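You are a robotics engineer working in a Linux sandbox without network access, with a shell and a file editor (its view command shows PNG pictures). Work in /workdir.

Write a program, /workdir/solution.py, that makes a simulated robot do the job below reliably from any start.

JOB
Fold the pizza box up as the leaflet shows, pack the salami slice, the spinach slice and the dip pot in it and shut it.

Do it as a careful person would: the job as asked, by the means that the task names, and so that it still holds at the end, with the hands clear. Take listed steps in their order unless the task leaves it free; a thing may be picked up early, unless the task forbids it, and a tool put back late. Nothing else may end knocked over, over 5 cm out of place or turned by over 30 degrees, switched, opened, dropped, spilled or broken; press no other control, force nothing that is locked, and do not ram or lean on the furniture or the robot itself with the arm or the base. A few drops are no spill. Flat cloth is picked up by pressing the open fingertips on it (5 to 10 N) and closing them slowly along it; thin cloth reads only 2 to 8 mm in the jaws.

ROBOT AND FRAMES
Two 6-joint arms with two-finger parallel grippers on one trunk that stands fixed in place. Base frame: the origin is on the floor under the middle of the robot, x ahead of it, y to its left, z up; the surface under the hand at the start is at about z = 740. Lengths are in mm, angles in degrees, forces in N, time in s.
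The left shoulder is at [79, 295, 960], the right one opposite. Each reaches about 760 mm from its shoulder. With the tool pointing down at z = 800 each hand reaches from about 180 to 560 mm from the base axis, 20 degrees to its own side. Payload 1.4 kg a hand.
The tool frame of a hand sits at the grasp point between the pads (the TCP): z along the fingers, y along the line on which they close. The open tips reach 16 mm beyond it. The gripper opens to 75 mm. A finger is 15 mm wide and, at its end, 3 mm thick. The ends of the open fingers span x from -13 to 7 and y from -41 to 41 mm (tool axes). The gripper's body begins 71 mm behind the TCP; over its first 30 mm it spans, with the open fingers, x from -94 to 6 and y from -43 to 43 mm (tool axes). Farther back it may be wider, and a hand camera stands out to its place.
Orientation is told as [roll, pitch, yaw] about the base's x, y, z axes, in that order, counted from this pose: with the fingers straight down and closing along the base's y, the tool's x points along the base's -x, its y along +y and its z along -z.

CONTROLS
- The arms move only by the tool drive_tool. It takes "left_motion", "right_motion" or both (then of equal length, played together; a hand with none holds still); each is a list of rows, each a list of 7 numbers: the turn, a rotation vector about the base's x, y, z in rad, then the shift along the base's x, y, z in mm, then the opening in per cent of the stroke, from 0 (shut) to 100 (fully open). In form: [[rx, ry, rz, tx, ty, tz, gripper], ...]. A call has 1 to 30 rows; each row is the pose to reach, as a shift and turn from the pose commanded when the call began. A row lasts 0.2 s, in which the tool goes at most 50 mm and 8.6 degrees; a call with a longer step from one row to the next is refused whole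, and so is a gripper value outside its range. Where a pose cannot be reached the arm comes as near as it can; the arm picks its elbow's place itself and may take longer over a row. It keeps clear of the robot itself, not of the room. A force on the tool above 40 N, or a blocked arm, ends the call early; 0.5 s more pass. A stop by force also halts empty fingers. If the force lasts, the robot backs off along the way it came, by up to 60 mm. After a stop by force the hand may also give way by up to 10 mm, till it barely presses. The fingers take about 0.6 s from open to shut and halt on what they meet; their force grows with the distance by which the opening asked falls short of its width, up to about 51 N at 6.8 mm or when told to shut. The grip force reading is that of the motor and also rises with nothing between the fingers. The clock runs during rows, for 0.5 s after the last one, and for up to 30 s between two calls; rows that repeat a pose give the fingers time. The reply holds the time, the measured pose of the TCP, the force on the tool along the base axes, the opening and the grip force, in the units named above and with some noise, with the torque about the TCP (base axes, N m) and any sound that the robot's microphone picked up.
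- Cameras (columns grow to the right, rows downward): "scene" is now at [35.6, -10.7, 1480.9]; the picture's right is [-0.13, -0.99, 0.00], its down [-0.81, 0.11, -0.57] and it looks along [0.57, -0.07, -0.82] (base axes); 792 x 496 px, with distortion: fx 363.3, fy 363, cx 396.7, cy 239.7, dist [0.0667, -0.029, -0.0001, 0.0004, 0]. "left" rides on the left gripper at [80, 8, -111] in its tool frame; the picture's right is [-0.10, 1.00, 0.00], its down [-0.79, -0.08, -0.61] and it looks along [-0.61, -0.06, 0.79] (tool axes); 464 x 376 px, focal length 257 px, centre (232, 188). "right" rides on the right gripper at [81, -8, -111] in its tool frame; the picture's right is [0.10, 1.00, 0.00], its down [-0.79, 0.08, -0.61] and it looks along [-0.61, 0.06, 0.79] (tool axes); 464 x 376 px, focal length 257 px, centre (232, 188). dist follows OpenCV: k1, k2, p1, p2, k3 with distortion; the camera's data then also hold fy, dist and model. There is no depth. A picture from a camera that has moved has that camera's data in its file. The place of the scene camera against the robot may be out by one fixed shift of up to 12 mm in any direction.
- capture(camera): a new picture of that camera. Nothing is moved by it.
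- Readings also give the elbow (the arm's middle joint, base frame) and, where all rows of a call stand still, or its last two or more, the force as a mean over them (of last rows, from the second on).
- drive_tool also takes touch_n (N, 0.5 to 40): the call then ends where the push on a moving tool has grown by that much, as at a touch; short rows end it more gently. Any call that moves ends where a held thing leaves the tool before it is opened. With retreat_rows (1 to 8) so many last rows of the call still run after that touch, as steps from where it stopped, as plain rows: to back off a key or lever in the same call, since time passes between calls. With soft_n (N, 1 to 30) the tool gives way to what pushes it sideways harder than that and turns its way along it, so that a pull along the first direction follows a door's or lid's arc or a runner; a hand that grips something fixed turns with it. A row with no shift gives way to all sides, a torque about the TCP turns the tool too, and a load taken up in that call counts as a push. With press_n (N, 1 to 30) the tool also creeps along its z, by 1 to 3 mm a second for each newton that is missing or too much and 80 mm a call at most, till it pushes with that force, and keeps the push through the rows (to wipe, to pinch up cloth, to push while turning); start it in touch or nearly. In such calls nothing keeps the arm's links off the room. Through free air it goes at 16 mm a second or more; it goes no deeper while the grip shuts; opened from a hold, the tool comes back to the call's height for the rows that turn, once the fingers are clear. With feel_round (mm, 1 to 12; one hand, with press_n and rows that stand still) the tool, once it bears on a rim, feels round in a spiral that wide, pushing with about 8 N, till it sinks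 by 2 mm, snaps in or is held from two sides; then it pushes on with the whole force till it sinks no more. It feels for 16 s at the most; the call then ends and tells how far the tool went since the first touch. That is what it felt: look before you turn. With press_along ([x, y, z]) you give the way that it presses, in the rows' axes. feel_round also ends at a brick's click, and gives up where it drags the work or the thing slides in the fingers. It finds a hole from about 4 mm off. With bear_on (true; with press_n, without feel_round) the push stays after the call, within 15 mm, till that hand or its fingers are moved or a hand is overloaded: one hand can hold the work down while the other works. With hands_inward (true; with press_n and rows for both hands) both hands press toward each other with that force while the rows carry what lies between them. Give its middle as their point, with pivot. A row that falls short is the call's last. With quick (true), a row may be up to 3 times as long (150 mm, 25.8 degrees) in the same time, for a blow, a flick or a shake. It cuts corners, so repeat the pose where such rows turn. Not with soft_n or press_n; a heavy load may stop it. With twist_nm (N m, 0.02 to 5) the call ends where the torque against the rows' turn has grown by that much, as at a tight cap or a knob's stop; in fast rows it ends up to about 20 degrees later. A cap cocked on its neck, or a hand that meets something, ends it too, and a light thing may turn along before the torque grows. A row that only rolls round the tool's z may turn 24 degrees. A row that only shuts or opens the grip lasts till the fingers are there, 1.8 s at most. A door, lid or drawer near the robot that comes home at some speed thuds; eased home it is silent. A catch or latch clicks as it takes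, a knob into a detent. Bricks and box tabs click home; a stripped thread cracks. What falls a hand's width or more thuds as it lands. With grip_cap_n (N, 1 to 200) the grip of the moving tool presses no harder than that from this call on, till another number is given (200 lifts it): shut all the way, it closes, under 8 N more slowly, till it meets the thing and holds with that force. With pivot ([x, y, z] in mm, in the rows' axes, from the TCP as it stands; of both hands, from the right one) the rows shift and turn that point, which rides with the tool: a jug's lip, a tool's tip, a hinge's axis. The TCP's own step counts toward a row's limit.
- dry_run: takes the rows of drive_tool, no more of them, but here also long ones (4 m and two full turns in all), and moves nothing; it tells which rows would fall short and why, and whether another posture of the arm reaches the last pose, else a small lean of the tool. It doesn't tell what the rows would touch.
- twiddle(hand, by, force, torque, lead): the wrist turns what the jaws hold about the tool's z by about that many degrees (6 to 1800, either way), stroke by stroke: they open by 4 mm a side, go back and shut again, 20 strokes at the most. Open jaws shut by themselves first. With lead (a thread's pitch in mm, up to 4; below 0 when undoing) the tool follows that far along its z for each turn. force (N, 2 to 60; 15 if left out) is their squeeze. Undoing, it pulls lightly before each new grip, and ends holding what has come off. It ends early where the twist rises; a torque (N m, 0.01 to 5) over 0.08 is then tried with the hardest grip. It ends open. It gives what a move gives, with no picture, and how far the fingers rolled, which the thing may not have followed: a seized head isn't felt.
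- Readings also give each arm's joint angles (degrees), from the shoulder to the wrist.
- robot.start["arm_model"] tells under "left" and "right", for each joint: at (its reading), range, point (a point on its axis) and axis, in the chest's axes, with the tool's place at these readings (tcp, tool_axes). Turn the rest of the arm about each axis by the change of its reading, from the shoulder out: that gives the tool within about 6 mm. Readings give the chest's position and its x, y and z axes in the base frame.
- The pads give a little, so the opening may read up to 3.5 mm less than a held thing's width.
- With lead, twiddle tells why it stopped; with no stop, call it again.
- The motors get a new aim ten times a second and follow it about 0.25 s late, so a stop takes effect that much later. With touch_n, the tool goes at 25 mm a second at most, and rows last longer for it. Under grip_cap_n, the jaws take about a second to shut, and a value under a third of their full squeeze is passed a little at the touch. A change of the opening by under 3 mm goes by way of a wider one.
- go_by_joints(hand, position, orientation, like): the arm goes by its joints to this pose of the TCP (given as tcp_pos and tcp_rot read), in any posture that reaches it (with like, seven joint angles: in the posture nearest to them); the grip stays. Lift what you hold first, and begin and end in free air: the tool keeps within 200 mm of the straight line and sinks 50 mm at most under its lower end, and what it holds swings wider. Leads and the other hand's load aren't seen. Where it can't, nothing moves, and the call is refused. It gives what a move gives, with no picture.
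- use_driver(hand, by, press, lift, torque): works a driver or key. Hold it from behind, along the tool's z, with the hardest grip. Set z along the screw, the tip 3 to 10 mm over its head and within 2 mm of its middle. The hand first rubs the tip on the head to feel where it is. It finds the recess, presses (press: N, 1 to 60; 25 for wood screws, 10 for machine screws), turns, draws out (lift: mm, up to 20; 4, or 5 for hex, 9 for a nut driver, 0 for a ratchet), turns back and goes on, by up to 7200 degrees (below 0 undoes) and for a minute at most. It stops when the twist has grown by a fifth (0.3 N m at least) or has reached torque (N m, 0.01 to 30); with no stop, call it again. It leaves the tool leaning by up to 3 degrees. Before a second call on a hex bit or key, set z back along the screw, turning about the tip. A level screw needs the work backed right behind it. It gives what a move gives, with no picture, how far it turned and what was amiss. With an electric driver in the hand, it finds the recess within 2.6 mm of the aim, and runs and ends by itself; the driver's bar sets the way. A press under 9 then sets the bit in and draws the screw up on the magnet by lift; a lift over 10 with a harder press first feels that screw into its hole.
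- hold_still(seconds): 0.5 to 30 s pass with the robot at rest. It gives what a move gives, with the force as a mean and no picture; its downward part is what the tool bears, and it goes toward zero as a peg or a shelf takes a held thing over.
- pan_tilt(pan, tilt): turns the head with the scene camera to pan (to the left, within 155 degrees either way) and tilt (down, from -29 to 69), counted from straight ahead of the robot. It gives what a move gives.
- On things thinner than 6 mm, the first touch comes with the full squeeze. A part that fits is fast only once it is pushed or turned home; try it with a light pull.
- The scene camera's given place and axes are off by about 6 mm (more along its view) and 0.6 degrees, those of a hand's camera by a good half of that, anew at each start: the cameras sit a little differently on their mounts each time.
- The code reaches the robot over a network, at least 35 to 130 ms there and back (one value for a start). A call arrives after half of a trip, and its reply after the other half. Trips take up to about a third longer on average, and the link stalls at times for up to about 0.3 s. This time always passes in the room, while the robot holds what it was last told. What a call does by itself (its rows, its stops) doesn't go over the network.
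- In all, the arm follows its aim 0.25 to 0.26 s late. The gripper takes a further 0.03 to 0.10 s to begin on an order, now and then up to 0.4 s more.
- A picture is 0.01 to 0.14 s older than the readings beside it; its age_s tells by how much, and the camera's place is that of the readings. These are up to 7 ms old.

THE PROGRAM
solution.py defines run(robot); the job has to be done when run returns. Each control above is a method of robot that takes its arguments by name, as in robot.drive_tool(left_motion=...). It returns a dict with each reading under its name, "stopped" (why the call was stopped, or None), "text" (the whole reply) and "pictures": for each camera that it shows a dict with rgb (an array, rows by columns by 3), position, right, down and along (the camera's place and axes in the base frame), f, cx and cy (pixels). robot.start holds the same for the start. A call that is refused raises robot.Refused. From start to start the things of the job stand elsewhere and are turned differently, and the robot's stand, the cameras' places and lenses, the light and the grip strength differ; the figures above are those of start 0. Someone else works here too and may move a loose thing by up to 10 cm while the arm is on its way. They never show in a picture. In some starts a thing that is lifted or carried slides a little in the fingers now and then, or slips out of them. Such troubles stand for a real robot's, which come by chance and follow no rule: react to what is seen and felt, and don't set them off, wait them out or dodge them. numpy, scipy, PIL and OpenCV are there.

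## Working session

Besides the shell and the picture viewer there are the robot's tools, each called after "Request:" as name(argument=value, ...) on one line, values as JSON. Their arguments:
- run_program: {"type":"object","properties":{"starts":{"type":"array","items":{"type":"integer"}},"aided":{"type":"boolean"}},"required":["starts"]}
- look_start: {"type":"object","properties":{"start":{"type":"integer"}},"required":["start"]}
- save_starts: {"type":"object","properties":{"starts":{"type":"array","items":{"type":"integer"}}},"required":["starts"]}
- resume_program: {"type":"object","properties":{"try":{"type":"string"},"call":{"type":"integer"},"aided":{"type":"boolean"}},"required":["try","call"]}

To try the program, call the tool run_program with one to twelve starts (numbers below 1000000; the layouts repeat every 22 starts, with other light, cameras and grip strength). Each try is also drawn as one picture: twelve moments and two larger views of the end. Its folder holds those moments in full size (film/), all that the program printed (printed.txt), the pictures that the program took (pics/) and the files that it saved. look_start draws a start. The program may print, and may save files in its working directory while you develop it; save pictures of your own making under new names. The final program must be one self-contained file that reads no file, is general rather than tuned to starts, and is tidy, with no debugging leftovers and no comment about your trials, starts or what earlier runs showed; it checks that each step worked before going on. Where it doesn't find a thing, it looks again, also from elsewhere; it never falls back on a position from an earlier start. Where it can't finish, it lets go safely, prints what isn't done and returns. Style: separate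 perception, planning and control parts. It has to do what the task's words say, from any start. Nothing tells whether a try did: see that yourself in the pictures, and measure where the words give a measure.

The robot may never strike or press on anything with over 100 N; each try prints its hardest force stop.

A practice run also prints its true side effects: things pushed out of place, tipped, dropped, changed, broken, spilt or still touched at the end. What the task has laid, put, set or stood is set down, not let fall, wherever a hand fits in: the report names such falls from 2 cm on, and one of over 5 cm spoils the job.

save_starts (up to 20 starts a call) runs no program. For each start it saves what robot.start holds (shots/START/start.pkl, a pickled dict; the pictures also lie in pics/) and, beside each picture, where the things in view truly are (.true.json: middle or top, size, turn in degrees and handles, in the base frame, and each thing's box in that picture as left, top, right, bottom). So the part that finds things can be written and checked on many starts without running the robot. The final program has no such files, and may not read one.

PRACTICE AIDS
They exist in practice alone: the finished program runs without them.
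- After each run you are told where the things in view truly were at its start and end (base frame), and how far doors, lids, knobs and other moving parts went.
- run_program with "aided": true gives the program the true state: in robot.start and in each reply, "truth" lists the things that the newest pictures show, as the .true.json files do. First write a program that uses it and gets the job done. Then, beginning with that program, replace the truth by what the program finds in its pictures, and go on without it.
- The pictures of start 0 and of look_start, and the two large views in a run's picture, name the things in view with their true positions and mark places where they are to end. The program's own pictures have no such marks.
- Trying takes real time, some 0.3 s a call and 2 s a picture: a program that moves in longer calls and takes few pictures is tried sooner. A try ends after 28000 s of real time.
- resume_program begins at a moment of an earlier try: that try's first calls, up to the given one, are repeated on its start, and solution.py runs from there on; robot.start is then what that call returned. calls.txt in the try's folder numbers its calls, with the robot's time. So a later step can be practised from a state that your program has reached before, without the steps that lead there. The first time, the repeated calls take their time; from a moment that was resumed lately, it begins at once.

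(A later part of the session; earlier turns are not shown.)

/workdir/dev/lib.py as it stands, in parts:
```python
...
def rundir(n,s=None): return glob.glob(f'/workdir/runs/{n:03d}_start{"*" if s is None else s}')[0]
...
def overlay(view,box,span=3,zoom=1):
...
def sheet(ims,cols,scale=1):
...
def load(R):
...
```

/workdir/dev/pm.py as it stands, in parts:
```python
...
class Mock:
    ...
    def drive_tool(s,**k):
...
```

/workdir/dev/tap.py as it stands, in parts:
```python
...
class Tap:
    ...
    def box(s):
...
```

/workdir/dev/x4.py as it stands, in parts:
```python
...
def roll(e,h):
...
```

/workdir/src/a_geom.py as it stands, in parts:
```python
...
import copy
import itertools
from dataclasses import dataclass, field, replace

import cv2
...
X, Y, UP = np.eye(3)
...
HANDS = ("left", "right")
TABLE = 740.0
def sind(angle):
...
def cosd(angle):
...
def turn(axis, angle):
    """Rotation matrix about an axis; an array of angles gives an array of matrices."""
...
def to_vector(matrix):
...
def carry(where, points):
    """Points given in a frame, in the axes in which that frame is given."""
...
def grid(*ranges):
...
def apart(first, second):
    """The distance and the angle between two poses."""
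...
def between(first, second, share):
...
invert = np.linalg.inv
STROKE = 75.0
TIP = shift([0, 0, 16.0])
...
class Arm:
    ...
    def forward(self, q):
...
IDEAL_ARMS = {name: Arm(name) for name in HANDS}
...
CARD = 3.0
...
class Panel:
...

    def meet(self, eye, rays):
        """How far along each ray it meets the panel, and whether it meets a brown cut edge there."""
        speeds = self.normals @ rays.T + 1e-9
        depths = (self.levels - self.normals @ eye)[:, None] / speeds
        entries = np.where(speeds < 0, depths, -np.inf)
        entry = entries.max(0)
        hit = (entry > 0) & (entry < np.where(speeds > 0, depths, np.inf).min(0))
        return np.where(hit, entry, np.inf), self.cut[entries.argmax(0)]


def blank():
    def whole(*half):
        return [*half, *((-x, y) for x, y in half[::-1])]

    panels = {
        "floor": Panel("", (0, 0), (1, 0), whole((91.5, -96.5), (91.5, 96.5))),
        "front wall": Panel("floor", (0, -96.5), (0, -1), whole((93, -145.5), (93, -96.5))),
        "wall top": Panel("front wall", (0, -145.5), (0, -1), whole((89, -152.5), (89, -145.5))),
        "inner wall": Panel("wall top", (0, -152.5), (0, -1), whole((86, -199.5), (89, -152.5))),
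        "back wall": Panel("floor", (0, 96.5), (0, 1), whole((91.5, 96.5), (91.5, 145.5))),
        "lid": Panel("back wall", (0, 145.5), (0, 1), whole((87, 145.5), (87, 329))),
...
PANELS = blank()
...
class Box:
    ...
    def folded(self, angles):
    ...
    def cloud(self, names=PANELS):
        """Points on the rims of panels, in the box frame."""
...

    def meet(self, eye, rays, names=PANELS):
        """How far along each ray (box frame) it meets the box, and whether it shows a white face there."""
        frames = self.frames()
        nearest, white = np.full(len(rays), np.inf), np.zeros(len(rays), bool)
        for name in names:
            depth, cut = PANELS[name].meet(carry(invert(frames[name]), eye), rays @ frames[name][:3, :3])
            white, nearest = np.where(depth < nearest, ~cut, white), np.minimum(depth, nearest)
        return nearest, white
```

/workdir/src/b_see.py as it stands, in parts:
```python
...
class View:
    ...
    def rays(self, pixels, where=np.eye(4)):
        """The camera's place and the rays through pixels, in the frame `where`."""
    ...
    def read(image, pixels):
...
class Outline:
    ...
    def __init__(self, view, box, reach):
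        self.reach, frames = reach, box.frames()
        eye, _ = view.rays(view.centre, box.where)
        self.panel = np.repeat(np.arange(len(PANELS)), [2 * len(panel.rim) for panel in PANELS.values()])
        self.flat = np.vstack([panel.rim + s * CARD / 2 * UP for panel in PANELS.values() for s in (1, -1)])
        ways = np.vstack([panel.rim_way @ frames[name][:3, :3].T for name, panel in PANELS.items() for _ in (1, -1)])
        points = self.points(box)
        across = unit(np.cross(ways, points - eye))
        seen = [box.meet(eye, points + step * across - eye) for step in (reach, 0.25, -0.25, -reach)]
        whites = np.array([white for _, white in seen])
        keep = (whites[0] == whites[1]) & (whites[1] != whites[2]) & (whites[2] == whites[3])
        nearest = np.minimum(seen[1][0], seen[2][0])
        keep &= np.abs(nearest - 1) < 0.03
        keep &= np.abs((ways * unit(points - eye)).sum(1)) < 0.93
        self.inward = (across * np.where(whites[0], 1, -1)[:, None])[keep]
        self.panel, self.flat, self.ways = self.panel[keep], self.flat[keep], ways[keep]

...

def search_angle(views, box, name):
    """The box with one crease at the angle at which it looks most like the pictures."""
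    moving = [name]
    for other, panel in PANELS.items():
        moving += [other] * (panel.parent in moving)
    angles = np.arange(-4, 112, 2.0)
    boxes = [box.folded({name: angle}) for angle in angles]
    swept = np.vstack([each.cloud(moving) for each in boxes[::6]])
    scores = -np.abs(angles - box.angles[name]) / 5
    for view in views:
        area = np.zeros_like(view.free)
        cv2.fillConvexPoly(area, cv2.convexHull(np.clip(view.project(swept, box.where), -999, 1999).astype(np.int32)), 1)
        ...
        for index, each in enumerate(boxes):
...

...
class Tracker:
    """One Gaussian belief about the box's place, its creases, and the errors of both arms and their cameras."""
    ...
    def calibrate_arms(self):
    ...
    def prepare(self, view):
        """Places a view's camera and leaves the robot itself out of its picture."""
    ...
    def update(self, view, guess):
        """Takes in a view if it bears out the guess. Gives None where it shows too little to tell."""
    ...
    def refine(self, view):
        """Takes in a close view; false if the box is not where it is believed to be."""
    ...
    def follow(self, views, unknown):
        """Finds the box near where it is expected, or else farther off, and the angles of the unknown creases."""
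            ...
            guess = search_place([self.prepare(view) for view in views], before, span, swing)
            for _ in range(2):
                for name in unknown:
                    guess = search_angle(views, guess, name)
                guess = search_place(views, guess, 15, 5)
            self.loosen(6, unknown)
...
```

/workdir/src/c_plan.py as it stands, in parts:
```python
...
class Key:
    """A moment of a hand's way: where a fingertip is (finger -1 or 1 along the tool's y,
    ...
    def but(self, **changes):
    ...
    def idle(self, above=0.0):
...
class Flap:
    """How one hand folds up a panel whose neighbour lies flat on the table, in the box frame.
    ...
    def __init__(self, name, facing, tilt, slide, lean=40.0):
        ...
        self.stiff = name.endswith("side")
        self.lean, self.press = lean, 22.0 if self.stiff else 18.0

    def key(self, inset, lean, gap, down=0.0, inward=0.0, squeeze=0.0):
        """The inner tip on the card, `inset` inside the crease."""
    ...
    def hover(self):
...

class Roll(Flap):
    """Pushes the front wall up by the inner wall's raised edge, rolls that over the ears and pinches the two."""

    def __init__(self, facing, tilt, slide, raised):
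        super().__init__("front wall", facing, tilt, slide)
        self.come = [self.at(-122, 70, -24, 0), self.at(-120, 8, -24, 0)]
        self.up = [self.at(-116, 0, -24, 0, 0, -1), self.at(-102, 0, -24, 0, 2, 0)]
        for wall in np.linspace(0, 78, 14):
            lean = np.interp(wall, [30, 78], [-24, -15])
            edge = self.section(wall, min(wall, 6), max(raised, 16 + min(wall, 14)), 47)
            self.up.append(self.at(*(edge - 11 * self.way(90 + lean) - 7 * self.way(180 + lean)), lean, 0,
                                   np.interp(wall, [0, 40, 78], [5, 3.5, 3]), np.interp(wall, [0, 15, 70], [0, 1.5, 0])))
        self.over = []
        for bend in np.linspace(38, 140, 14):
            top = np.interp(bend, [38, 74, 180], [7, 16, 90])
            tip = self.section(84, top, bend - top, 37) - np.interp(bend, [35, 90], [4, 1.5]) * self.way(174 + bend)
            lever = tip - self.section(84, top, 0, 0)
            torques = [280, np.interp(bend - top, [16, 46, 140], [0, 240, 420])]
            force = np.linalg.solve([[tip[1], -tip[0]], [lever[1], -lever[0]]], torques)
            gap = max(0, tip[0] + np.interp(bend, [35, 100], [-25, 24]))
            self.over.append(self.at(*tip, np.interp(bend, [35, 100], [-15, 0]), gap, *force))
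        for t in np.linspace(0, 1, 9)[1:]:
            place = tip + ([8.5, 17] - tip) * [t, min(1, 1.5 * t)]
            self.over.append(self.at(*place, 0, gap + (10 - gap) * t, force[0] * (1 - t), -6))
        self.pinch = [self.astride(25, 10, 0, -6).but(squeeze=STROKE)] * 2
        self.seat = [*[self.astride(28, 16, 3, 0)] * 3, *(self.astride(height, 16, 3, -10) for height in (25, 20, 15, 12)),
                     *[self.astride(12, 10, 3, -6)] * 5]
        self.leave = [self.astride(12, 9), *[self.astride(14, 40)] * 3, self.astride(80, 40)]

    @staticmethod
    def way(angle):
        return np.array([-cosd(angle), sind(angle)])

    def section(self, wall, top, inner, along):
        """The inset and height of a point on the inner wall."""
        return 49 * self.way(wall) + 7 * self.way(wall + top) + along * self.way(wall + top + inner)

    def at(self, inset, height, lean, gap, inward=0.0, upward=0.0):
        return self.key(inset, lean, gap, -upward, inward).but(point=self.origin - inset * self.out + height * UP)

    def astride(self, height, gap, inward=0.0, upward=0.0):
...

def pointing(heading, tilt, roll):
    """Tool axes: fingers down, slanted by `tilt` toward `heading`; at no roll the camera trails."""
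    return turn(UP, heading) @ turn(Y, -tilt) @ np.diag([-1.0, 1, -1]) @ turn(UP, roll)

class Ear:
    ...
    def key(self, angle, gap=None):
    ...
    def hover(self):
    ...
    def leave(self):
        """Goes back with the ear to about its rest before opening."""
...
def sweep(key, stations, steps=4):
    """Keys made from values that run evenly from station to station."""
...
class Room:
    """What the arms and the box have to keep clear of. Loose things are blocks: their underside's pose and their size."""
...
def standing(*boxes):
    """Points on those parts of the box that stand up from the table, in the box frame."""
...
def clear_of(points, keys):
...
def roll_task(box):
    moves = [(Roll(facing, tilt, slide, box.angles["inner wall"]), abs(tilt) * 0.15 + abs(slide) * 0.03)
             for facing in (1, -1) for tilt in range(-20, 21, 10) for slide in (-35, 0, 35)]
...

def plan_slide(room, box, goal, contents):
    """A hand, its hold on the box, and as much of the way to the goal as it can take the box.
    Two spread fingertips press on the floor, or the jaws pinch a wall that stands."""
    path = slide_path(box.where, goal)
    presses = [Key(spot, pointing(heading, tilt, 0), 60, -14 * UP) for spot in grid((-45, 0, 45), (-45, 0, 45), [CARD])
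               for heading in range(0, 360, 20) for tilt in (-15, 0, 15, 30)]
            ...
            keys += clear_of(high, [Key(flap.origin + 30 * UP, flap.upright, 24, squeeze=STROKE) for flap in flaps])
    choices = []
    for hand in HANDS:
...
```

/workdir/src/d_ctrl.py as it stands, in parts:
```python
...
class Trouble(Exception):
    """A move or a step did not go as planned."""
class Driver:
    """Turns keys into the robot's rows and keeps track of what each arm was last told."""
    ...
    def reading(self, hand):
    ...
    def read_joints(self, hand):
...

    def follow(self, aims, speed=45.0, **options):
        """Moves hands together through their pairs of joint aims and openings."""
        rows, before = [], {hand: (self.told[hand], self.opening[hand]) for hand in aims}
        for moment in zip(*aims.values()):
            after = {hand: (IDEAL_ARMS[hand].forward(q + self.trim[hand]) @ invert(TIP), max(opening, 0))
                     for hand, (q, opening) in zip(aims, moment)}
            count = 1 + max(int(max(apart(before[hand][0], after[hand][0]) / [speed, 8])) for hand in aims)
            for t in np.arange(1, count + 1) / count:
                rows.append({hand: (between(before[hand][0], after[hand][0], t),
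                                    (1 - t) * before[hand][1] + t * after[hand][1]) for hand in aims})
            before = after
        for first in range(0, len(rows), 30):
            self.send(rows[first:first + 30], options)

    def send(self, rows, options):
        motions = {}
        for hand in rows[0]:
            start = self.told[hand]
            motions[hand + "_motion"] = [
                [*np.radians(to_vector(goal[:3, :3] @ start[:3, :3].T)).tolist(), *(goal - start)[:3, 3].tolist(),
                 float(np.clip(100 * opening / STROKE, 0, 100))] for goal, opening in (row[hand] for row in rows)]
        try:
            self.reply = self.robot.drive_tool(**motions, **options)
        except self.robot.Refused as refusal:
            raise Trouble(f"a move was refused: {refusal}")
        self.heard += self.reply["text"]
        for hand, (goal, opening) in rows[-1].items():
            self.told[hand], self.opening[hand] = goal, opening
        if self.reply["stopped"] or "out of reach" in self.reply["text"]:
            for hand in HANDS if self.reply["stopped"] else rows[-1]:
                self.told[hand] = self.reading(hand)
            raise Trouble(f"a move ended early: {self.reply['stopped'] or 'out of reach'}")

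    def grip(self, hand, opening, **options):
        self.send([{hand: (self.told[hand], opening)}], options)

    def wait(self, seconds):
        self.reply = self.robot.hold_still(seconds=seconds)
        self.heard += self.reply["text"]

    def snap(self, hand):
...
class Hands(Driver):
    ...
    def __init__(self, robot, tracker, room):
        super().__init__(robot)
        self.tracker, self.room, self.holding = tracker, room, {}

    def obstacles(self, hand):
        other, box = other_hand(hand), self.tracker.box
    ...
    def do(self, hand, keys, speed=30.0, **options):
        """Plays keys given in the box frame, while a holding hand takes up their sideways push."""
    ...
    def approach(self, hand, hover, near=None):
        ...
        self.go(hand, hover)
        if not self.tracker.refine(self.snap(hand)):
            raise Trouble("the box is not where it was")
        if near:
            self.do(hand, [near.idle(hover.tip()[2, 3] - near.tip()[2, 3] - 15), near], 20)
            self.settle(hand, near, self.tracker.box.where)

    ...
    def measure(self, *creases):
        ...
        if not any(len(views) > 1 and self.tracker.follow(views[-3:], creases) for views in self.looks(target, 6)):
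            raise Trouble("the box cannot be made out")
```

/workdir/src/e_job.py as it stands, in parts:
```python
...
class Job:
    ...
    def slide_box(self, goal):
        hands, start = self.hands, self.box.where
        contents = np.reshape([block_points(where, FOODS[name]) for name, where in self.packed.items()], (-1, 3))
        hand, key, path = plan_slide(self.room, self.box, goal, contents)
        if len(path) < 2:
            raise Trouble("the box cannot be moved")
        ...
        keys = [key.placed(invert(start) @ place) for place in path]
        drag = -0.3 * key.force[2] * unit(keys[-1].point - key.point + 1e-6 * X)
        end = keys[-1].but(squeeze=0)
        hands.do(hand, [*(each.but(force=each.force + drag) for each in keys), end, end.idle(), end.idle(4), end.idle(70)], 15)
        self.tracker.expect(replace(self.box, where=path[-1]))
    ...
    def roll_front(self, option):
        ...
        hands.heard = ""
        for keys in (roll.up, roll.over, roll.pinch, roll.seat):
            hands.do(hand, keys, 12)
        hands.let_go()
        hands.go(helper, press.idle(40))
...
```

```bash
cd /workdir; for r in 42 43 44 45; do dev/lg $r | cut -c1-150 | grep -E "=|heard|^[a-z/]" | tail -22; done
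```

```text
up
8 l g0/39 F0,1,10 @51,72,2 r g0/40 F1,-4,-2 @-2,-155,68 fw=25 wt=12 iw=44
9 l g0/39 F1,0,9 @51,71,2 r g0/39 F-2,-2,1 @-1,-84,89 pb=304,125,48 rs=84 rfe=89 ls=83 lfe=89 fw=87 wt=8 iw=34
10 iw=33
over
11 l g0/39 F1,-3,7 @51,74,1 r g46/0 F1,-1,5 @-1,-89,76 rfe=93 lfe=93 fw=91 wt=14 iw=54
12 l g0/39 F1,-2,9 @51,75,1 r g52/0 F-3,0,4 @0,-92,44 rfe=90 lfe=90 fw=90 iw=109
close
13 l g0/39 F1,-3,8 @51,74,1 r g23/44 F-7,0,11 @0,-89,36 rs=85 ls=85 wt=27 iw=118
14 l g0/39 F2,-2,7 @51,74,1 r g18/46 F2,1,11 @0,-91,36 rs=86 ls=86 wt=35 iw=119
pinch
15 l g0/39 F2,-2,8 @51,74,1 r g9/39 F-7,0,9 @0,-95,35 rs=87 ls=87 fw=91 wt=51 iw=124
loose
16 l g0/39 F0,1,10 @50,73,2 r g17/4 F1,-1,7 @-1,-88,9 pb=303,125,47 fw=90 wt=46 iw=123
snug
17 l g0/38 F0,1,11 @50,73,2 r g10/10 F2,-3,7 @-1,-91,8 rs=88 ls=88 wt=56 iw=121
18 l g0/39 F0,2,10 @50,73,2 r g10/9 F2,-3,7 @-1,-91,8 wt=57 iw=120
20 wt=58
leave
22 l g0/39 F0,3,22 @50,73,6 r g42/10 F2,3,-11 @-2,-82,51 pb=302,125,47/6 bw=3 l=3 rfe=89 lfe=89 fw=83 wt=31 iw=98
24 r g43/22 F1,0,1 @-19,-60,325 pb=326,-241,2/43 rs=91 bw=0 l=8 rfe=87 ls=91 lfe=87 fw=45 wt=16 iw=108
26 l g0/39 F-2,1,-4 @4,540,327 fw=44
/workdir/runs/043_start2
0 pb=393,113,47
wall top -14.0 right [1, 16, 0]
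7 r g57/10 F2,0,16 @10,-174,3 pb=393,112,47
9 r g52/12 F4,-3,16 @10,-173,4 wt=2
10 r g52/15 F4,-3,17 @10,-173,5 iw=3
11 r g43/12 F2,-4,11 @9,-176,8 pb=392,113,47 iw=9 wt=0
12 r g37/22 F-4,-4,18 @10,-177,11 iw=14 wt=3
13 r g34/19 F-1,-4,15 @9,-176,15 iw=19 wt=6
14 r g37/0 F-4,-1,1 @12,-178,22 pb=391,113,47 iw=6 wt=-2 stops so far: 1, the hardest at 40 N stopped in row 3 (right hand): the force on the tool pas
/workdir/runs/044_start2
0 pb=393,113,47
3 l g0/34 F1,-3,-2 @-20,100,61 pb=352,116,46
wall top 11.0 right [1, 16, 0]
9 r g59/6 F1,-1,18 @-2,-174,3 pb=353,116,46
12 r g54/12 F-2,-2,18 @-2,-171,5 iw=2 wt=2
13 r g45/17 F-1,-3,16 @-1,-175,7 pb=352,116,46 iw=8 wt=0
14 r g35/20 F3,-6,17 @0,-177,11 iw=13 wt=3
15 r g35/20 F-1,-4,18 @0,-176,15 iw=20 wt=5
16 r g35/20 F0,-2,18 @0,-172,22 iw=35
17 r g31/19 F1,-2,18 @1,-168,27 iw=49 wt=4
18 r g72/0 F-8,1,1 @1,-181,11 pb=347,121,46 iw=16 wt=0
19 r g2/51 F0,0,5 @3,-163,45 pb=335,130,46 iw=70 wt=10
21 r g2/52 F-2,-1,9 @4,-148,45 iw=90 wt=8
22 r g2/51 F-2,-1,8 @1,-143,44 pb=336,132,46 iw=97 wt=7
23 r g2/51 F-3,-2,8 @1,-138,42 iw=104
24 r g2/51 F-6,-4,10 @3,-133,40 pb=336,133,45 iw=111 wt=6
25 r g2/51 F3,-2,11 @2,-130,37 pb=336,134,45 iw=118 wt=5
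26 r g2/52 F-1,-2,12 @2,-125,33 iw=127 wt=4
27 r g2/51 F1,-3,13 @2,-121,29 iw=134
28 r g48/0 F0,0,-1 @-2,-163,83 pb=332,138,45 iw=69 wt=0
/workdir/runs/045_start2
0 pb=307,125,48 rbe=-5 rs=85 rfe=84 ls=84 lfe=83
hold 14 [50. 70.  3.] 20.0
4 l g0/38 F1,-2,8 @50,74,1 pb=305,125,48
6 r g0/39 F4,-2,0 @-40,-219,75 iw=15
reach
7 l g0/39 F0,0,8 @50,73,2 r g0/39 F2,-4,3 @-36,-201,7 rfe=83
up
8 l g0/39 F0,0,10 @51,72,2 r g0/39 F5,-2,1 @-34,-86,89 pb=302,125,47 rs=84 rfe=89 ls=83 lfe=89 fw=86 wt=8 iw=34
over
10 l g0/39 F1,0,12 @52,74,1 r g52/0 F2,0,5 @-31,-92,45 pb=301,125,47 rs=83 rfe=91 lfe=91 fw=90 wt=15 iw=107
close
11 l g0/39 F1,-2,9 @51,75,1 r g22/43 F2,0,13 @-31,-88,35 pb=302,125,47 rs=85 rfe=90 ls=85 lfe=90 wt=31 iw=117
pinch
12 l g0/39 F0,-1,12 @51,75,1 r g9/43 F2,0,6 @-31,-92,35 rs=87 ls=87 fw=91 wt=50 iw=124
loose
13 l g0/39 F0,2,9 @51,72,1 r g16/3 F1,-2,8 @-34,-87,15 pb=301,125,47 fw=90 wt=47 iw=122
snug
14 l g0/38 F0,1,11 @51,72,1 r g11/8 F2,-2,4 @-34,-90,15 rs=88 ls=88 wt=55 iw=121
15 wt=56
16 l g0/39 F0,0,0 @51,69,83 pb=304,126,47 wt=57 iw=120 stopped in row 7 (right hand): the held thing left the tool; the commanded pose is now the meas
```

```bash
cd /workdir/dev; cat >> lib.py <<'EOF'
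def restore(R,n):
    S=pickle.load(open(f'{R}/state_{n}.pkl','rb'));t=Tracker();t.__dict__.update(S['tracker']);t.calibrate_arms();room=Room();room.__dict__.update(S['room']);return t,room,S
EOF
python3 - <<'EOF'
from lib import *
R=rundir(71);t,room,S=restore(R,423);V=load(R)
sheet([overlay(t.prepare(v),t.box) for v in V[-6:]],3)
EOF
```

```text
(no output)
```

View /tmp/a.png

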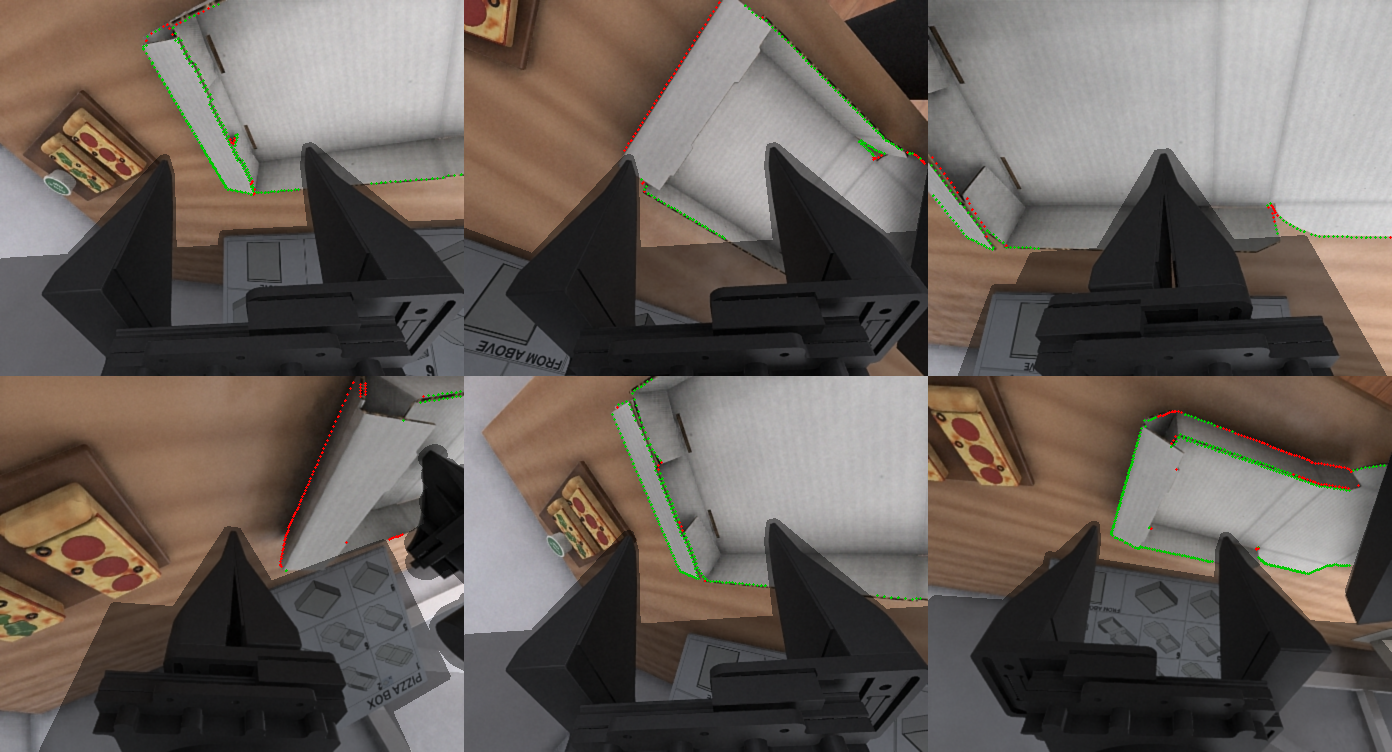

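```bash
cd /workdir; cat > dev/ed.py <<'EOF'
def sub(f,a,b,n=1):
    import glob
    p=glob.glob(f'/workdir/src/{f}*.py')[0];s=open(p).read();assert s.count(a)==n,(f,s.count(a),a[:60]);open(p,'w').write(s.replace(a,b))
def span(f,a,z,b):
    """replace from a up to (not including) z"""
    import glob
    p=glob.glob(f'/workdir/src/{f}*.py')[0];s=open(p).read();assert s.count(a)==1,(f,s.count(a),a[:60]);i=s.index(a);j=s.index(z,i+1) if z else len(s);open(p,'w').write(s[:i]+b+s[j:])
EOF
cd dev; python3 - <<'EOF'
from ed import *
# shading
span('a','    def meet(self, eye, rays):','\n\ndef blank','''    def meet(self, eye, rays):
        """How far along each ray it meets the panel, and on which of its faces."""
        speeds = self.normals @ rays.T + 1e-9
        depths = (self.levels - self.normals @ eye)[:, None] / speeds
        entries = np.where(speeds < 0, depths, -np.inf)
        entry = entries.max(0)
        hit = (entry > 0) & (entry < np.where(speeds > 0, depths, np.inf).min(0))
        return np.where(hit, entry, np.inf), entries.argmax(0)
''')
span('a','    def meet(self, eye, rays, names=PANELS):',None,'''    def meet(self, eye, rays, names=PANELS):
        """How far along each ray (box frame) it meets the box, and how white that looks there:
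        1 on a lit face, 0.5 on one in shadow, 0 on a brown cut edge."""
        frames = self.frames()
        nearest, white = np.full(len(rays), np.inf), np.zeros(len(rays))
        for name in names:
            panel, axes = PANELS[name], frames[name][:3, :3]
            depth, face = panel.meet(carry(invert(frames[name]), eye), rays @ axes)
            low = eye[2] + np.minimum(depth, 1e4) * rays[:, 2] < 10
            lit = (panel.normals @ axes[2])[face] > np.where(low, 0.5, -0.2)
            white = np.where(depth < nearest, ~panel.cut[face] * (0.5 + 0.5 * lit), white)
            nearest = np.minimum(depth, nearest)
        return nearest, white
''')
sub('b','(whites[1] != whites[2])','(np.abs(whites[1] - whites[2]) == 1)')
sub('b','''def search_angle(views, box, name):
    """The box with one crease at the angle at which it looks most like the pictures."""
    moving = [name]
    for other, panel in PANELS.items():
        moving += [other] * (panel.parent in moving)
    angles = np.arange(-4, 112, 2.0)
    boxes = [box.folded({name: angle}) for angle in angles]
''','''def search_angle(views, box, names):
    """The box with some creases at the one angle at which it looks most like the pictures."""
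    moving = list(names)
    for other, panel in PANELS.items():
        moving += [other] * (panel.parent in moving and other not in moving)
    angles = np.arange(-10, 112, 2.5)
    boxes = [box.folded(dict.fromkeys(names, angle)) for angle in angles]
''')
sub('b','scores = -np.abs(angles - box.angles[name]) / 5','scores = -np.abs(angles - box.angles[names[0]]) / 5')
sub('b','''            for _ in range(2):
                for name in unknown:
                    guess = search_angle(views, guess, name)
''','''            if len(unknown) > 1:
                guess = search_angle(views, guess, unknown)
            for _ in range(2):
                for name in unknown:
                    guess = search_angle(views, guess, [name])
''')
# driver
span('d','    def follow(self, aims, speed=45.0','    def wait(self','''    def follow(self, aims, speed=45.0, **options):
        """Moves hands together through their pairs of joint aims and openings."""
        moments = [{hand: (IDEAL_ARMS[hand].forward(q + self.trim[hand]) @ invert(TIP), max(opening, 0))
                    for hand, (q, opening) in zip(aims, moment)} for moment in zip(*aims.values())]
        while moments:
            rows = self.rows(moments, speed)
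            moments = rows[self.send(rows[:30], options):]

    def rows(self, moments, speed):
        rows, before = [], {hand: (self.told[hand], self.opening[hand]) for hand in HANDS}
        for after in moments:
            count = 1 + max(int(max(apart(before[hand][0], after[hand][0]) / [speed, 8])) for hand in after)
            for t in np.arange(1, count + 1) / count:
                rows.append({hand: (between(before[hand][0], after[hand][0], t),
                                    (1 - t) * before[hand][1] + t * after[hand][1]) for hand in after})
            before = after
        return rows

    def send(self, rows, options):
        """Gives the number of rows done. Card that gives way in the jaws ends a call early, which is no harm."""
        motions = {}
        for hand in rows[0]:
            start = self.told[hand]
            motions[hand + "_motion"] = [
                [*np.radians(to_vector(goal[:3, :3] @ start[:3, :3].T)).tolist(), *(goal - start)[:3, 3].tolist(),
                 float(np.clip(100 * opening / STROKE, 0, 100))] for goal, opening in (row[hand] for row in rows)]
        try:
            self.reply = self.robot.drive_tool(**motions, **options)
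        except self.robot.Refused as refusal:
            raise Trouble(f"a move was refused: {refusal}")
        self.heard += self.reply["text"]
        stopped, short = self.reply["stopped"] or "", "out of reach" in self.reply["text"]
        row = re.search(r"row (\\d+)", stopped)
        done = min(max(int(row[1]), 1), len(rows)) if row else len(rows)
        for hand, (goal, opening) in rows[done - 1].items():
            self.told[hand], self.opening[hand] = goal, opening
        for hand in HANDS:
            if stopped or short and hand in rows[0]:
                self.told[hand] = self.reading(hand)
        if short or stopped and "left the tool" not in stopped:
            raise Trouble(f"a move ended early: {stopped or 'out of reach'}")
        return done

    def grip(self, hand, opening, **options):
        self.send([{hand: (self.told[hand], opening)}], options)

''')
sub('a','import itertools\n','import itertools\nimport re\n')
sub('d','''        if not self.tracker.refine(self.snap(hand)):
            raise Trouble("the box is not where it was")
        if near:
            self.do(hand, [near.idle(hover.tip()[2, 3] - near.tip()[2, 3] - 15), near], 20)
''','''        if not self.tracker.refine(self.snap(hand)) and not self.confirmed:
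            self.doubted = True
            raise Trouble("the box is not where it was")
        if near:
            self.do(hand, [near], 20)
''')
sub('d','''        self.tracker, self.room, self.holding = tracker, room, {}
''','''        self.tracker, self.room, self.holding = tracker, room, {}
        self.doubted = self.confirmed = False
''')
sub('d','''            raise Trouble("the box cannot be made out")
''','''            raise Trouble("the box cannot be made out")
        self.confirmed, self.doubted = self.doubted and max(apart(box.where, self.tracker.box.where)) < 5, False
''')
# roll
span('c','class Roll(Flap):','\n\ndef pointing','''class Roll(Flap):
    """Pushes the front wall up by the inner wall's raised edge, rolls that over the ears and pinches the two."""

    def __init__(self, facing, tilt, slide, rest):
        super().__init__("front wall", facing, tilt, slide)
        wall, top, inner = (rest[name] for name in ("front wall", "wall top", "inner wall"))
        if top + inner < 65:
            self.come = [self.at(-122, 70, -24, 0), self.at(-120, 8, -24, 0)]
            self.up = [self.at(-116, 0, -24, 0, 0, -1), self.at(-102, 0, -24, 0, 2, 0)]
            self.up += [self.under(angle, top + inner) for angle in np.linspace(0, 78, 14)]
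            self.over = [self.upon(84, bend, 280, np.interp(bend, [23, 60, 140], [0, 240, 310]))
                         for bend in np.linspace(38, 140, 14)]
        else:
            touch = self.upon(wall, top + inner, 0, 0)
            self.come, self.up = [touch.idle(45), touch.idle(8)], [touch]
            self.over = sweep(self.upon, [(wall, top + inner, 0, 0), (84, max(top + inner + 20, 125), 200, 200),
                                          (84, max(top + inner + 30, 140), 240, 310)], 6)
        last = self.over[-1]
        tip = np.array([(self.origin - last.point) @ self.out, last.point[2] - CARD / 2])
        for t in np.linspace(0, 1, 9)[1:]:
            place = tip + ([8.5, 17] - tip) * [t, min(1, 1.5 * t)]
            self.over.append(self.at(*place, 0, last.gap + (10 - last.gap) * t, last.force[1] * (1 - t), -7))
        self.leave = [self.astride(12, 9), *[self.astride(14, 40)] * 3, self.astride(80, 40)]

    @staticmethod
    def way(angle):
        return np.array([-cosd(angle), sind(angle)])

    def section(self, wall, top, inner, along):
        """The inset and height of a point on the inner wall."""
        return 49 * self.way(wall) + 7 * self.way(wall + top) + along * self.way(wall + top + inner)

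    def at(self, inset, height, lean, gap, inward=0.0, upward=0.0):
        return self.key(inset, lean, gap, -upward, inward).but(point=self.origin - inset * self.out + height * UP)

    def under(self, wall, raised):
        """Shut fingers push the rising walls on by the inner wall's edge."""
        lean = np.interp(wall, [30, 78], [-24, -15])
        edge = self.section(wall, min(wall, 6), max(raised, 16 + min(wall, 14)), 47)
        return self.at(*(edge - 11 * self.way(90 + lean) - 7 * self.way(180 + lean)), lean, 0,
                       np.interp(wall, [0, 40, 78], [5, 3.5, 3]), np.interp(wall, [0, 15, 70], [0, 1.5, 0]))

    def upon(self, wall, bend, *torques):
        """The inner fingertip on the inner wall, exerting torques about the front wall's foot and top."""
        top = np.interp(bend, [38, 74, 180], [7, 16, 90])
        tip = self.section(wall, top, bend - top, 37) - np.interp(bend, [35, 90], [4, 1.5]) * self.way(wall + 90 + bend)
        lever = tip - self.section(wall, top, 0, 0)
        force = np.linalg.solve([[tip[1], -tip[0]], [lever[1], -lever[0]]], torques)
        gap = max(0, tip[0] + 49 * (cosd(wall) - cosd(84)) + np.interp(bend, [35, 100], [-25, 24]))
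        return self.at(*tip, np.interp(bend, [35, 100], [-15, 0]), gap, *force)

    def astride(self, height, gap, inward=0.0, upward=0.0):
        return self.at(3.5, height, 0, gap, inward, upward).but(finger=0)

    def seat(self, gap):
        """From a pinch of that width, the jaws ease off, slide down the two walls and close again."""
        wide = np.clip(gap + 6, 16, 30)
        return [*(self.astride(height, wide, 3, -10) for height in (28, 24, 20, 16, 12, 12, 12, 12)),
                *[self.astride(12, 9, 3, -6)] * 6]

    def outline(self):
        return [self.come[0], *self.up[::5], *self.over[4::4], self.leave[-1], self.seat(0)[-1]]
''')
sub('c','Roll(facing, tilt, slide, box.angles["inner wall"])','Roll(facing, tilt, slide, box.angles)')
sub('c','lean, 22.0 if self.stiff else 18.0','lean, 18.0')
sub('e','''        for keys in (roll.up, roll.over, roll.pinch, roll.seat):
            hands.do(hand, keys, 12)
''','''        hands.do(hand, roll.up, 12)
        hands.do(hand, roll.over, 12)
        for _ in range(4):
            hands.do(hand, roll.seat(hands.gap(hand)), 12)
            if hands.gap(hand) < 13 and hands.tip(hand)[2, 3] < TABLE + 22:
                break
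''')
span('c','    presses = [Key(spot, pointing(heading, tilt, 0), 60','    choices = []','''    cloud, keys = box.cloud(), []
    for side in ("left side", "right side"):
        if box.angles[side] > 70:
            flaps = [Flap(side, facing, tilt, slide) for facing in (1, -1) for tilt in range(-24, 25, 12) for slide in (-40, 0, 40)]
            slant = turn(PANELS[side].axis, box.angles[side] - 90)
            keys += clear_of(cloud[cloud[:, 2] > 66], [Key(flap.origin + slant @ (30 * UP), slant @ flap.upright, 24, squeeze=STROKE)
                                                       for flap in flaps])
    keys = keys or clear_of(standing(box), [
        Key(spot, pointing(heading, tilt, 0), 60, -10 * UP) for spot in grid((-45, 0, 45), (-45, 0, 45), [CARD])
        for heading in range(0, 360, 20) for tilt in (-15, 0, 15, 30)])
''')
sub('c','def plan_slide(room, box, goal, contents):','def plan_slide(room, box, goal):')
sub('c','Two spread fingertips press on the floor, or the jaws pinch a wall that stands.','The jaws pinch a side that stands, or else two spread fingertips press on the floor.')
span('e','        contents = np.reshape(','        if len(path) < 2','        hand, key, path = plan_slide(self.room, self.box, goal)\n')
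sub('e','drag = -0.3 * key.force[2]','drag = -0.5 * key.force[2]')
sub('e','for each in keys), end,','for each in keys + keys[-1:] * 3), end,')
EOF
export OMP_NUM_THREADS=1 OPENBLAS_NUM_THREADS=1; python3 pm.py 2; ./mk from=71_2/351 stop="lid flap" max=480
```

```text
The box is folded, packed and shut.
2 |ls: l17.7 |rs: l19.1 |iw: r0.6 l12.5 ST12.5[370 140  40](4s) SLl9p l12.5 |lfe: r15.7 |rfe: l13.7 |fw: r12.5(3s) |lbe: l-inf l13.7(2s) ST13.7[410   0  20](14s) SLl9p l13.7(2s) |rbe: l10.8 |lf: l8.4 |llw: l9.5 |rlw: l16.0 |l: l-inf l9.1 ST9.1[370  20  10](3s) SLl9p l9.1 |sal: r17.8 |spi: r16.0 |dip: r10.8 |l: l14.4 calls 192 rows 2337 t 40
```

Request:
resume_program(try="071_start2", call=351, aided=true)

```text
start 2: the program ran to its end; ended at 1181 s after 147 calls; force stops 2, the hardest at 40 N; side effects: none; picture: runs/072_start2/film.png
truly, at the start (base frame, mm): pizza box middle [393.0, 113.0, 741.0], turned 47.0 degrees; salami slice middle [577.0, -106.0, 760.0], turned -117.0 degrees; pizza box inside top [391.0, 114.0, 743.0], turned 47.0 degrees; spinach slice middle [655.0, -151.0, 760.0], turned -123.0 degrees; dip pot middle [734.0, -191.0, 762.0], turned -110.0 degrees; pizza box left front ear middle [402.0, -56.0, 741.0], turned to -0.0 degrees (shut 90.0, open 0.0); pizza box left back ear middle [225.0, 111.0, 741.0], turned to 0.0 degrees (shut 90.0, open 0.0); pizza box left side middle [313.0, 28.0, 741.0], turned to 0.0 degrees (shut 90.0, open 0.0); pizza box back wall middle [304.0, 196.0, 741.0], turned to -0.0 degrees (shut 90.0, open 0.0); pizza box left lid wing middle [144.0, 200.0, 741.0], turned to 0.0 degrees (shut 90.0, open 0.0); pizza box inner wall middle [521.0, -8.0, 741.0], turned to 0.0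 degrees (shut 90.0, open 0.0); pizza box wall top middle [501.0, 10.0, 741.0], turned to -0.0 degrees (shut 90.0, open 0.0); pizza box front wall middle [481.0, 30.0, 741.0], turned to -0.0 degrees (shut 90.0, open 0.0); pizza box lid middle [220.0, 275.0, 741.0], turned to 0.0 degrees (shut 90.0, open 0.0); pizza box right back ear middle [384.0, 280.0, 741.0], turned to 0.0 degrees (shut 90.0, open 0.0); pizza box right side middle [472.0, 197.0, 741.0], turned to 0.0 degrees (shut 90.0, open 0.0)
truly, at the end (base frame, mm): pizza box middle [470.0, 61.0, 741.0], turned 41.0 degrees; salami slice middle [577.0, -106.0, 760.0], turned -117.0 degrees; pizza box inside top [469.0, 62.0, 743.0], turned 41.0 degrees; spinach slice middle [655.0, -151.0, 760.0], turned -123.0 degrees; dip pot middle [734.0, -191.0, 762.0], turned -110.0 degrees; pizza box left side middle [399.0, 0.0, 766.0], turned to 84.1 degrees (shut 90.0, open 0.0); pizza box left back ear middle [358.0, 89.0, 769.0], turned to 88.0 degrees (shut 90.0, open 0.0); pizza box left front ear middle [483.0, -54.0, 769.0], turned to 85.1 degrees (shut 90.0, open 0.0); pizza box inner wall middle [542.0, -22.0, 800.0], turned to 77.5 degrees (shut 90.0, open 0.0); pizza box wall top middle [554.0, -36.0, 783.0], turned to 14.7 degrees (shut 90.0, open 0.0); pizza box front wall middle [543.0, -24.0, 761.0], turned to 51.9 degrees (shut 90.0, open 0.0); pizza box back wall middle [391.0, 153.0, 742.0], turned to 0.0 degrees (shut 90.0, open 0.0); pizza box left lid wing middle [233.0, 175.0, 742.0], turned to 0.1 degrees (shut 90.0, open 0.0); pizza box right front ear middle [584.0, 32.0, 771.0], turned to 83.5 degrees (shut 90.0, open 0.0); pizza box right side middle [543.0, 124.0, 766.0], turned to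 79.9 degrees (shut 90.0, open 0.0); pizza box right back ear middle [465.0, 215.0, 766.0], turned to -0.0 degrees (shut 90.0, open 0.0)
truly, parts that move: pizza box left front ear turns from 90 (shut) to 0 (open) degrees: -0 at the start, -8.8 to 143.7 on the way, 85.1 at the end; pizza box left back ear turns from 90 (shut) to 0 (open) degrees: 0 at the start, -9.1 to 148.3 on the way, 88 at the end; pizza box left side turns from 90 (shut) to 0 (open) degrees: 0 at the start, 0 to 88 on the way, 84.1 at the end; pizza box back wall turns from 90 (shut) to 0 (open) degrees: -0 at the start, -2.6 to 0.2 on the way, 0 at the end; pizza box left lid wing turns from 90 (shut) to 0 (open) degrees: 0 at the start, 0 to 0.2 on the way, 0.1 at the end; pizza box inner wall turns from 90 (shut) to 0 (open) degrees: 0 at the start, -0.1 to 129.9 on the way, 77.5 at the end; pizza box wall top turns from 90 (shut) to 0 (open) degrees: -0 at the start, -3.1 to 60.5 on the way, 14.7 at the end; pizza box front wall turns from 90 (shut) to 0 (open) degrees: -0 at the start, -0.4 to 91.1 on the way, 51.9 at the end
```

```bash
cd /workdir; dev/lq
```

```text
/workdir/runs/072_start2
0 pb=374,125,44 rs=80 lbe=-9 ls=84 rfe=84 lfe=85
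== 351 roll the front wall clock 786
A right 11.0 cost 4.0 2s
352 l g0/39 F0,0,0 @4,42,67 iw=17
R 353 l94/99~0 err -0,1,0.4
R 356 r123/132~0 err 0,1,0.5
362 l g0/39 F1,4,18 @3,38,3 r g0/40 F5,-4,1 @-35,-83,87 lfe=89 iw=32 wt=7 fw=85 rs=79 rfe=88
363 l g0/40 F0,1,20 @3,39,3 r g22/40 F-1,-1,15 @-39,-84,39 lfe=90 iw=116 wt=18 fw=90 rs=84 rfe=90
364 l g0/39 F0,3,18 @3,38,3 r g9/31 F0,-3,10 @-42,-88,23 ls=87 iw=124 wt=52 fw=91 rs=87
365 l g0/39 F0,3,19 @3,38,3 r g10/8 F-1,-3,3 @-44,-89,6 ls=88 iw=121 wt=58 fw=90 rs=88
366 l g0/40 F0,0,-3 @2,32,66 pb=368,129,45 iw=120 wt=59
367 l g0/39 F3,-3,1 @205,-62,197 pb=367,130,45 iw=119 wt=60
376 l g0/40 F-3,4,2 @74,-101,53 pb=366,130,45
381 pb=366,131,45
387 pb=365,131,45/1
390 l g0/39 F-3,3,-1 @74,-100,93 pb=365,131,45
392 r g41/10 F0,0,-1 @-42,-78,74 pb=384,116,45/5 lfe=89 bw=-3 iw=104 wt=31 fw=85 rfe=89
393 r g75/0 F2,0,0 @-71,-58,149 pb=382,119,45 lfe=85 ls=87 bw=0 iw=71 fw=52 rs=80 rfe=84
M 397 r241/263~4 l206/227~3 err 1,0,0.1 fw 50(52) wt 46(31) iw 57(71)
== 397 roll the front wall clock 890
ST 8.7 390,120,80.0
SL left [-93.49274207   0.          31.43374315] 9 390,120,80.0
R 399 l146/166~0 err 1,-0,-0.0 wt 44(31) iw 59(71)
404 l g2/51 F0,-1,0 @-93,-1,34 ls=86
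405 l g24/0 F-4,-7,-1 @-92,0,102 pb=391,118,78 ls=85
M 409 l162/171~3 l119/192~1 err 2,0,0.7 wt 44(31) iw 58(71)
A left 8.7 cost 1.1 32s
R 412 r224/254~0 err 2,1,0.6 wt 44(31) iw 58(71)
R 415 l37/37~0 err 2,1,0.6 wt 44(31) iw 58(71)
422 l g30/51 F1,3,19 @36,-85,47 r g0/38 F0,-1,16 @-50,17,1 lfe=89 ls=84 iw=109 wt=2 fw=86 rs=92 rfe=120
423 l g28/51 F3,-3,20 @36,-83,47 r g0/38 F1,1,15 @-50,16,1 iw=110 wt=0 fw=88 rfe=119
424 l g26/50 F2,-1,20 @36,-82,47 r g0/37 F1,2,15 @-50,16,1 lfe=90 iw=113 wt=-3 fw=90
425 l g26/51 F1,-2,20 @36,-82,47 r g0/38 F1,3,15 @-50,16,1 lfe=97 iw=112 wt=-2 fw=91
426 l g26/51 F1,-1,18 @36,-82,46 r g0/38 F1,2,16 @-50,16,1 lfe=98 ls=85 iw=113 rfe=117
427 r g0/38 F-1,0,-1 @-51,15,69 lfe=97 iw=114 wt=-3 rfe=116
428 r g0/38 F-1,2,0 @-68,-89,94 lfe=96 iw=116 rfe=113
429 r g0/37 F2,-3,1 @-69,-90,66 rfe=112
430 r g0/38 F-3,4,1 @-70,-91,62 iw=117
432 rfe=111
433 r g0/37 F-3,3,6 @-70,-91,59 iw=118 rfe=110
434 lfe=95
435 r g0/37 F-2,3,10 @-70,-91,58 iw=119 rfe=109
436 wt=-2 rfe=108
437 r g0/38 F1,-2,14 @-70,-91,56 ls=86 iw=120 rfe=107
438 lfe=94 iw=121 rfe=106
439 r g0/38 F-3,2,18 @-71,-91,55 iw=122 rfe=105
440 lfe=93 iw=124 rfe=103
441 r g0/38 F0,0,22 @-71,-90,53 wt=0
442 lfe=92 iw=126 rfe=100
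443 r g0/38 F-1,2,25 @-73,-90,51 iw=127
444 lfe=91 iw=130 wt=2 rfe=98
445 r g0/38 F-2,2,27 @-72,-88,50 wt=3 rfe=97
446 pb=391,117,78 lfe=90 iw=128 wt=17 fw=90 rs=87 rfe=90 stopped (right hand): the force on the tool passed its limit at 40 N (the readings are from after the stop); the 
447 r g0/0 F-2,2,0 @7,-105,206 pb=392,117,78 wt=18 right hand out of reach, approached as far as the arm can: row 13 (row 13: the arm can't take that pose from this postu
PRINT Trying to roll the front wall: a move ended early: out of reach.
448 l g41/0 F2,13,-15 @50,-102,134 pb=391,119,79 lfe=85 iw=78 wt=15 fw=52 rs=80 rfe=84
M 454 l161/168~0 r201/248~2 err 2,-1,-0.1 fw 49(52) wt 43(15) iw 51(78)
== 454 roll the front wall clock 1050
A left 9.6 cost 2.5 2s
455 l g75/0 F0,1,-2 @150,80,394 left hand out of reach, approached as far as the arm can: row 1 (row 1: joint 4 at its end (1 is at the shoulder); short by 26.0 mm and 3.
PRINT Trying to roll the front wall: a move ended early: out of reach.
M 461 r110/132~1 l91/132~0 err 2,2,-0.3 fw 96(52) wt 92(15) iw 90(78)
== 461 fold the left back ear clock 1068
ST 12.8 470,60,40.0
SL left [-93.48445219   0.          31.43429387] 9 470,60,40.0
R 463 l57/72~0 err 2,1,-0.4 fw 96(52) wt 92(15) iw 90(78)
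470 l g24/0 F-1,8,-1 @-94,4,98 pb=471,61,41
M 475 l90/108~0 r142/167~0 err 1,2,-0.1 fw 96(52) wt 92(15) iw 90(78)
A right 13.3 cost 4.0 25s
R 478 l80/86~0 err 1,2,-0.1 fw 96(52) wt 92(15) iw 90(78)
R 481 r120/123~0 err 0,3,-0.2 fw 96(52) wt 92(15) iw 90(78)
488 r g2/51 F-2,0,0 @-98,127,31 ls=84
489 l g0/39 F-1,2,13 @4,48,5 r g2/51 F1,-2,2 @-76,69,33 pb=470,61,41 lbe=148
491 l g0/39 F-1,0,14 @4,48,5 r g32/0 F-2,-1,-1 @-65,96,80 lbe=88
M 498 l149/164~1 r164/167~4 err 2,2,-0.3 fw 96(52) wt 92(15) iw 90(78) lbe 90(88)
== 498 fold the right back ear clock 1181
```

```bash
cd /workdir/dev; ./lg | grep -E "^(44[67]|45[0-9]|460) " | cut -c1-330; python3 - <<'EOF'
from lib import *
R=rundir(72);L=pickle.load(open(R+'/log.pkl','rb'))
for e in L:
    if e['n'] in(446,447,448,449,450,451,452,453,455,456):
        d=Driver.__new__(Driver);d.reply=e['o'];print(e['n'],*[(d.read_joints(h).round(),np.round(e['o'][h+'_joint angles'])) for h in HANDS])
t,room,S=restore(R,461);V=load(R);print([v.file[-13:] for v in V])
sheet([overlay(t.prepare(v),t.box) for v in V[9:13]],2)
EOF
```

```text
446 pb=391,117,78 lfe=90 iw=128 wt=17 fw=90 rs=87 rfe=90 stopped (right hand): the force on the tool passed its limit at 40 N (the readings are from after the stop); the commanded pose is now the measured one
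447 r g0/0 F-2,2,0 @7,-105,206 pb=392,117,78 wt=18 right hand out of reach, approached as far as the arm can: row 13 (row 13: the arm can't take that pose from this posture; short by 8.0 mm and 0.0 degrees)
450 l g75/0 F-1,3,-3 @20,-120,212
452 l g75/0 F0,0,0 @151,88,382
453 r g75/0 F0,0,0 @-113,-11,176
455 l g75/0 F0,1,-2 @150,80,394 left hand out of reach, approached as far as the arm can: row 1 (row 1: joint 4 at its end (1 is at the shoulder); short by 26.0 mm and 3.0 degrees)
456 l g75/0 F1,0,0 @161,124,333
457 r g75/0 F-1,2,1 @-112,-12,174
459 r g75/0 F1,0,0 @-426,-10,322
460 l g75/0 F0,1,1 @79,26,179
446 (array([15., 51., 72., 59., 86., 93.]), array([15., 51.,  0., 72., 59., 86., 93.])) (array([28., 64., 55., 58., 63., 69.]), array([28., 64.,  0., 55., 58., 63., 69.]))
447 (array([15., 51., 72., 59., 86., 93.]), array([15., 51.,  0., 72., 59., 86., 93.])) (array([28., 68., 20., 68., 49., 77.]), array([28., 69.,  0., 18., 69., 49., 77.]))
448 (array([14., 56., 44., 86., 90., 92.]), array([14., 56.,  0., 44., 86., 90., 92.])) (array([27., 65., 19., 62., 43., 79.]), array([27., 65.,  0., 18., 62., 43., 80.]))
449 (array([14., 53., 41., 85., 85., 93.]), array([14., 53.,  0., 41., 85., 85., 93.])) (array([  0., -21., 102.,  66.,  90.,   0.]), array([  0., -21.,   0., 102.,  66.,  90.,   0.]))
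450 (array([  9.,  40.,  61.,  72.,  68., 103.]), array([  9.,  40.,   0.,  62.,  72.,  68., 103.])) (array([  0., -21., 101.,  66.,  90.,   0.]), array([  0., -21.,   0., 102.,  66.,  90.,   0.]))
451 (array([  9.,  40.,  61.,  72.,  68., 103.]), array([  9.,  40.,   0.,  62.,  72.,  68., 103.])) (array([  0., -21., 101.,  66.,  90.,   0.]), array([  0., -21.,   0., 102.,  66.,  90.,   0.]))
452 (array([-1., -6., 75., 84., 82., -1.]), array([-1., -6.,  0., 75., 84., 82., -1.])) (array([  0., -21., 102.,  66.,  90.,   0.]), array([  0., -21.,   0., 102.,  66.,  90.,   0.]))
453 (array([-1., -6., 75., 84., 82., -1.]), array([-1., -6.,  0., 75., 84., 82., -1.])) (array([ 35.,  14., 106.,  24.,  76.,  40.]), array([ 35.,  14.,   0., 106.,  24.,  76.,  40.]))
455 (array([-1., -2., 68., 88., 81., -1.]), array([-2., -2.,  0., 68., 88., 80., -1.])) (array([ 35.,  14., 106.,  24.,  76.,  40.]), array([ 35.,  14.,   0., 106.,  24.,  76.,  40.]))
456 (array([ -1., -21., 100.,  71.,  88.,  -0.]), array([ -1., -21.,   0., 100.,  71.,  88.,  -0.])) (array([ 35.,  14., 106.,  24.,  76.,  40.]), array([ 35.,  14.,   0., 106.,  24.,  76.,  40.]))
['/401_left.png', '/403_left.png', '406_right.png', '446_right.png', '/449_left.png', '/451_left.png', '/460_left.png', '/462_left.png', '465_right.png', '/468_left.png', '/506_left.png', '509_right.png', '513_right.png', '/516_left.png', '/519_left.png', '/528_left.png', '531_right.png', '/534_left.png', '537_right.png', '/552_left.png', '555_right.png']
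```

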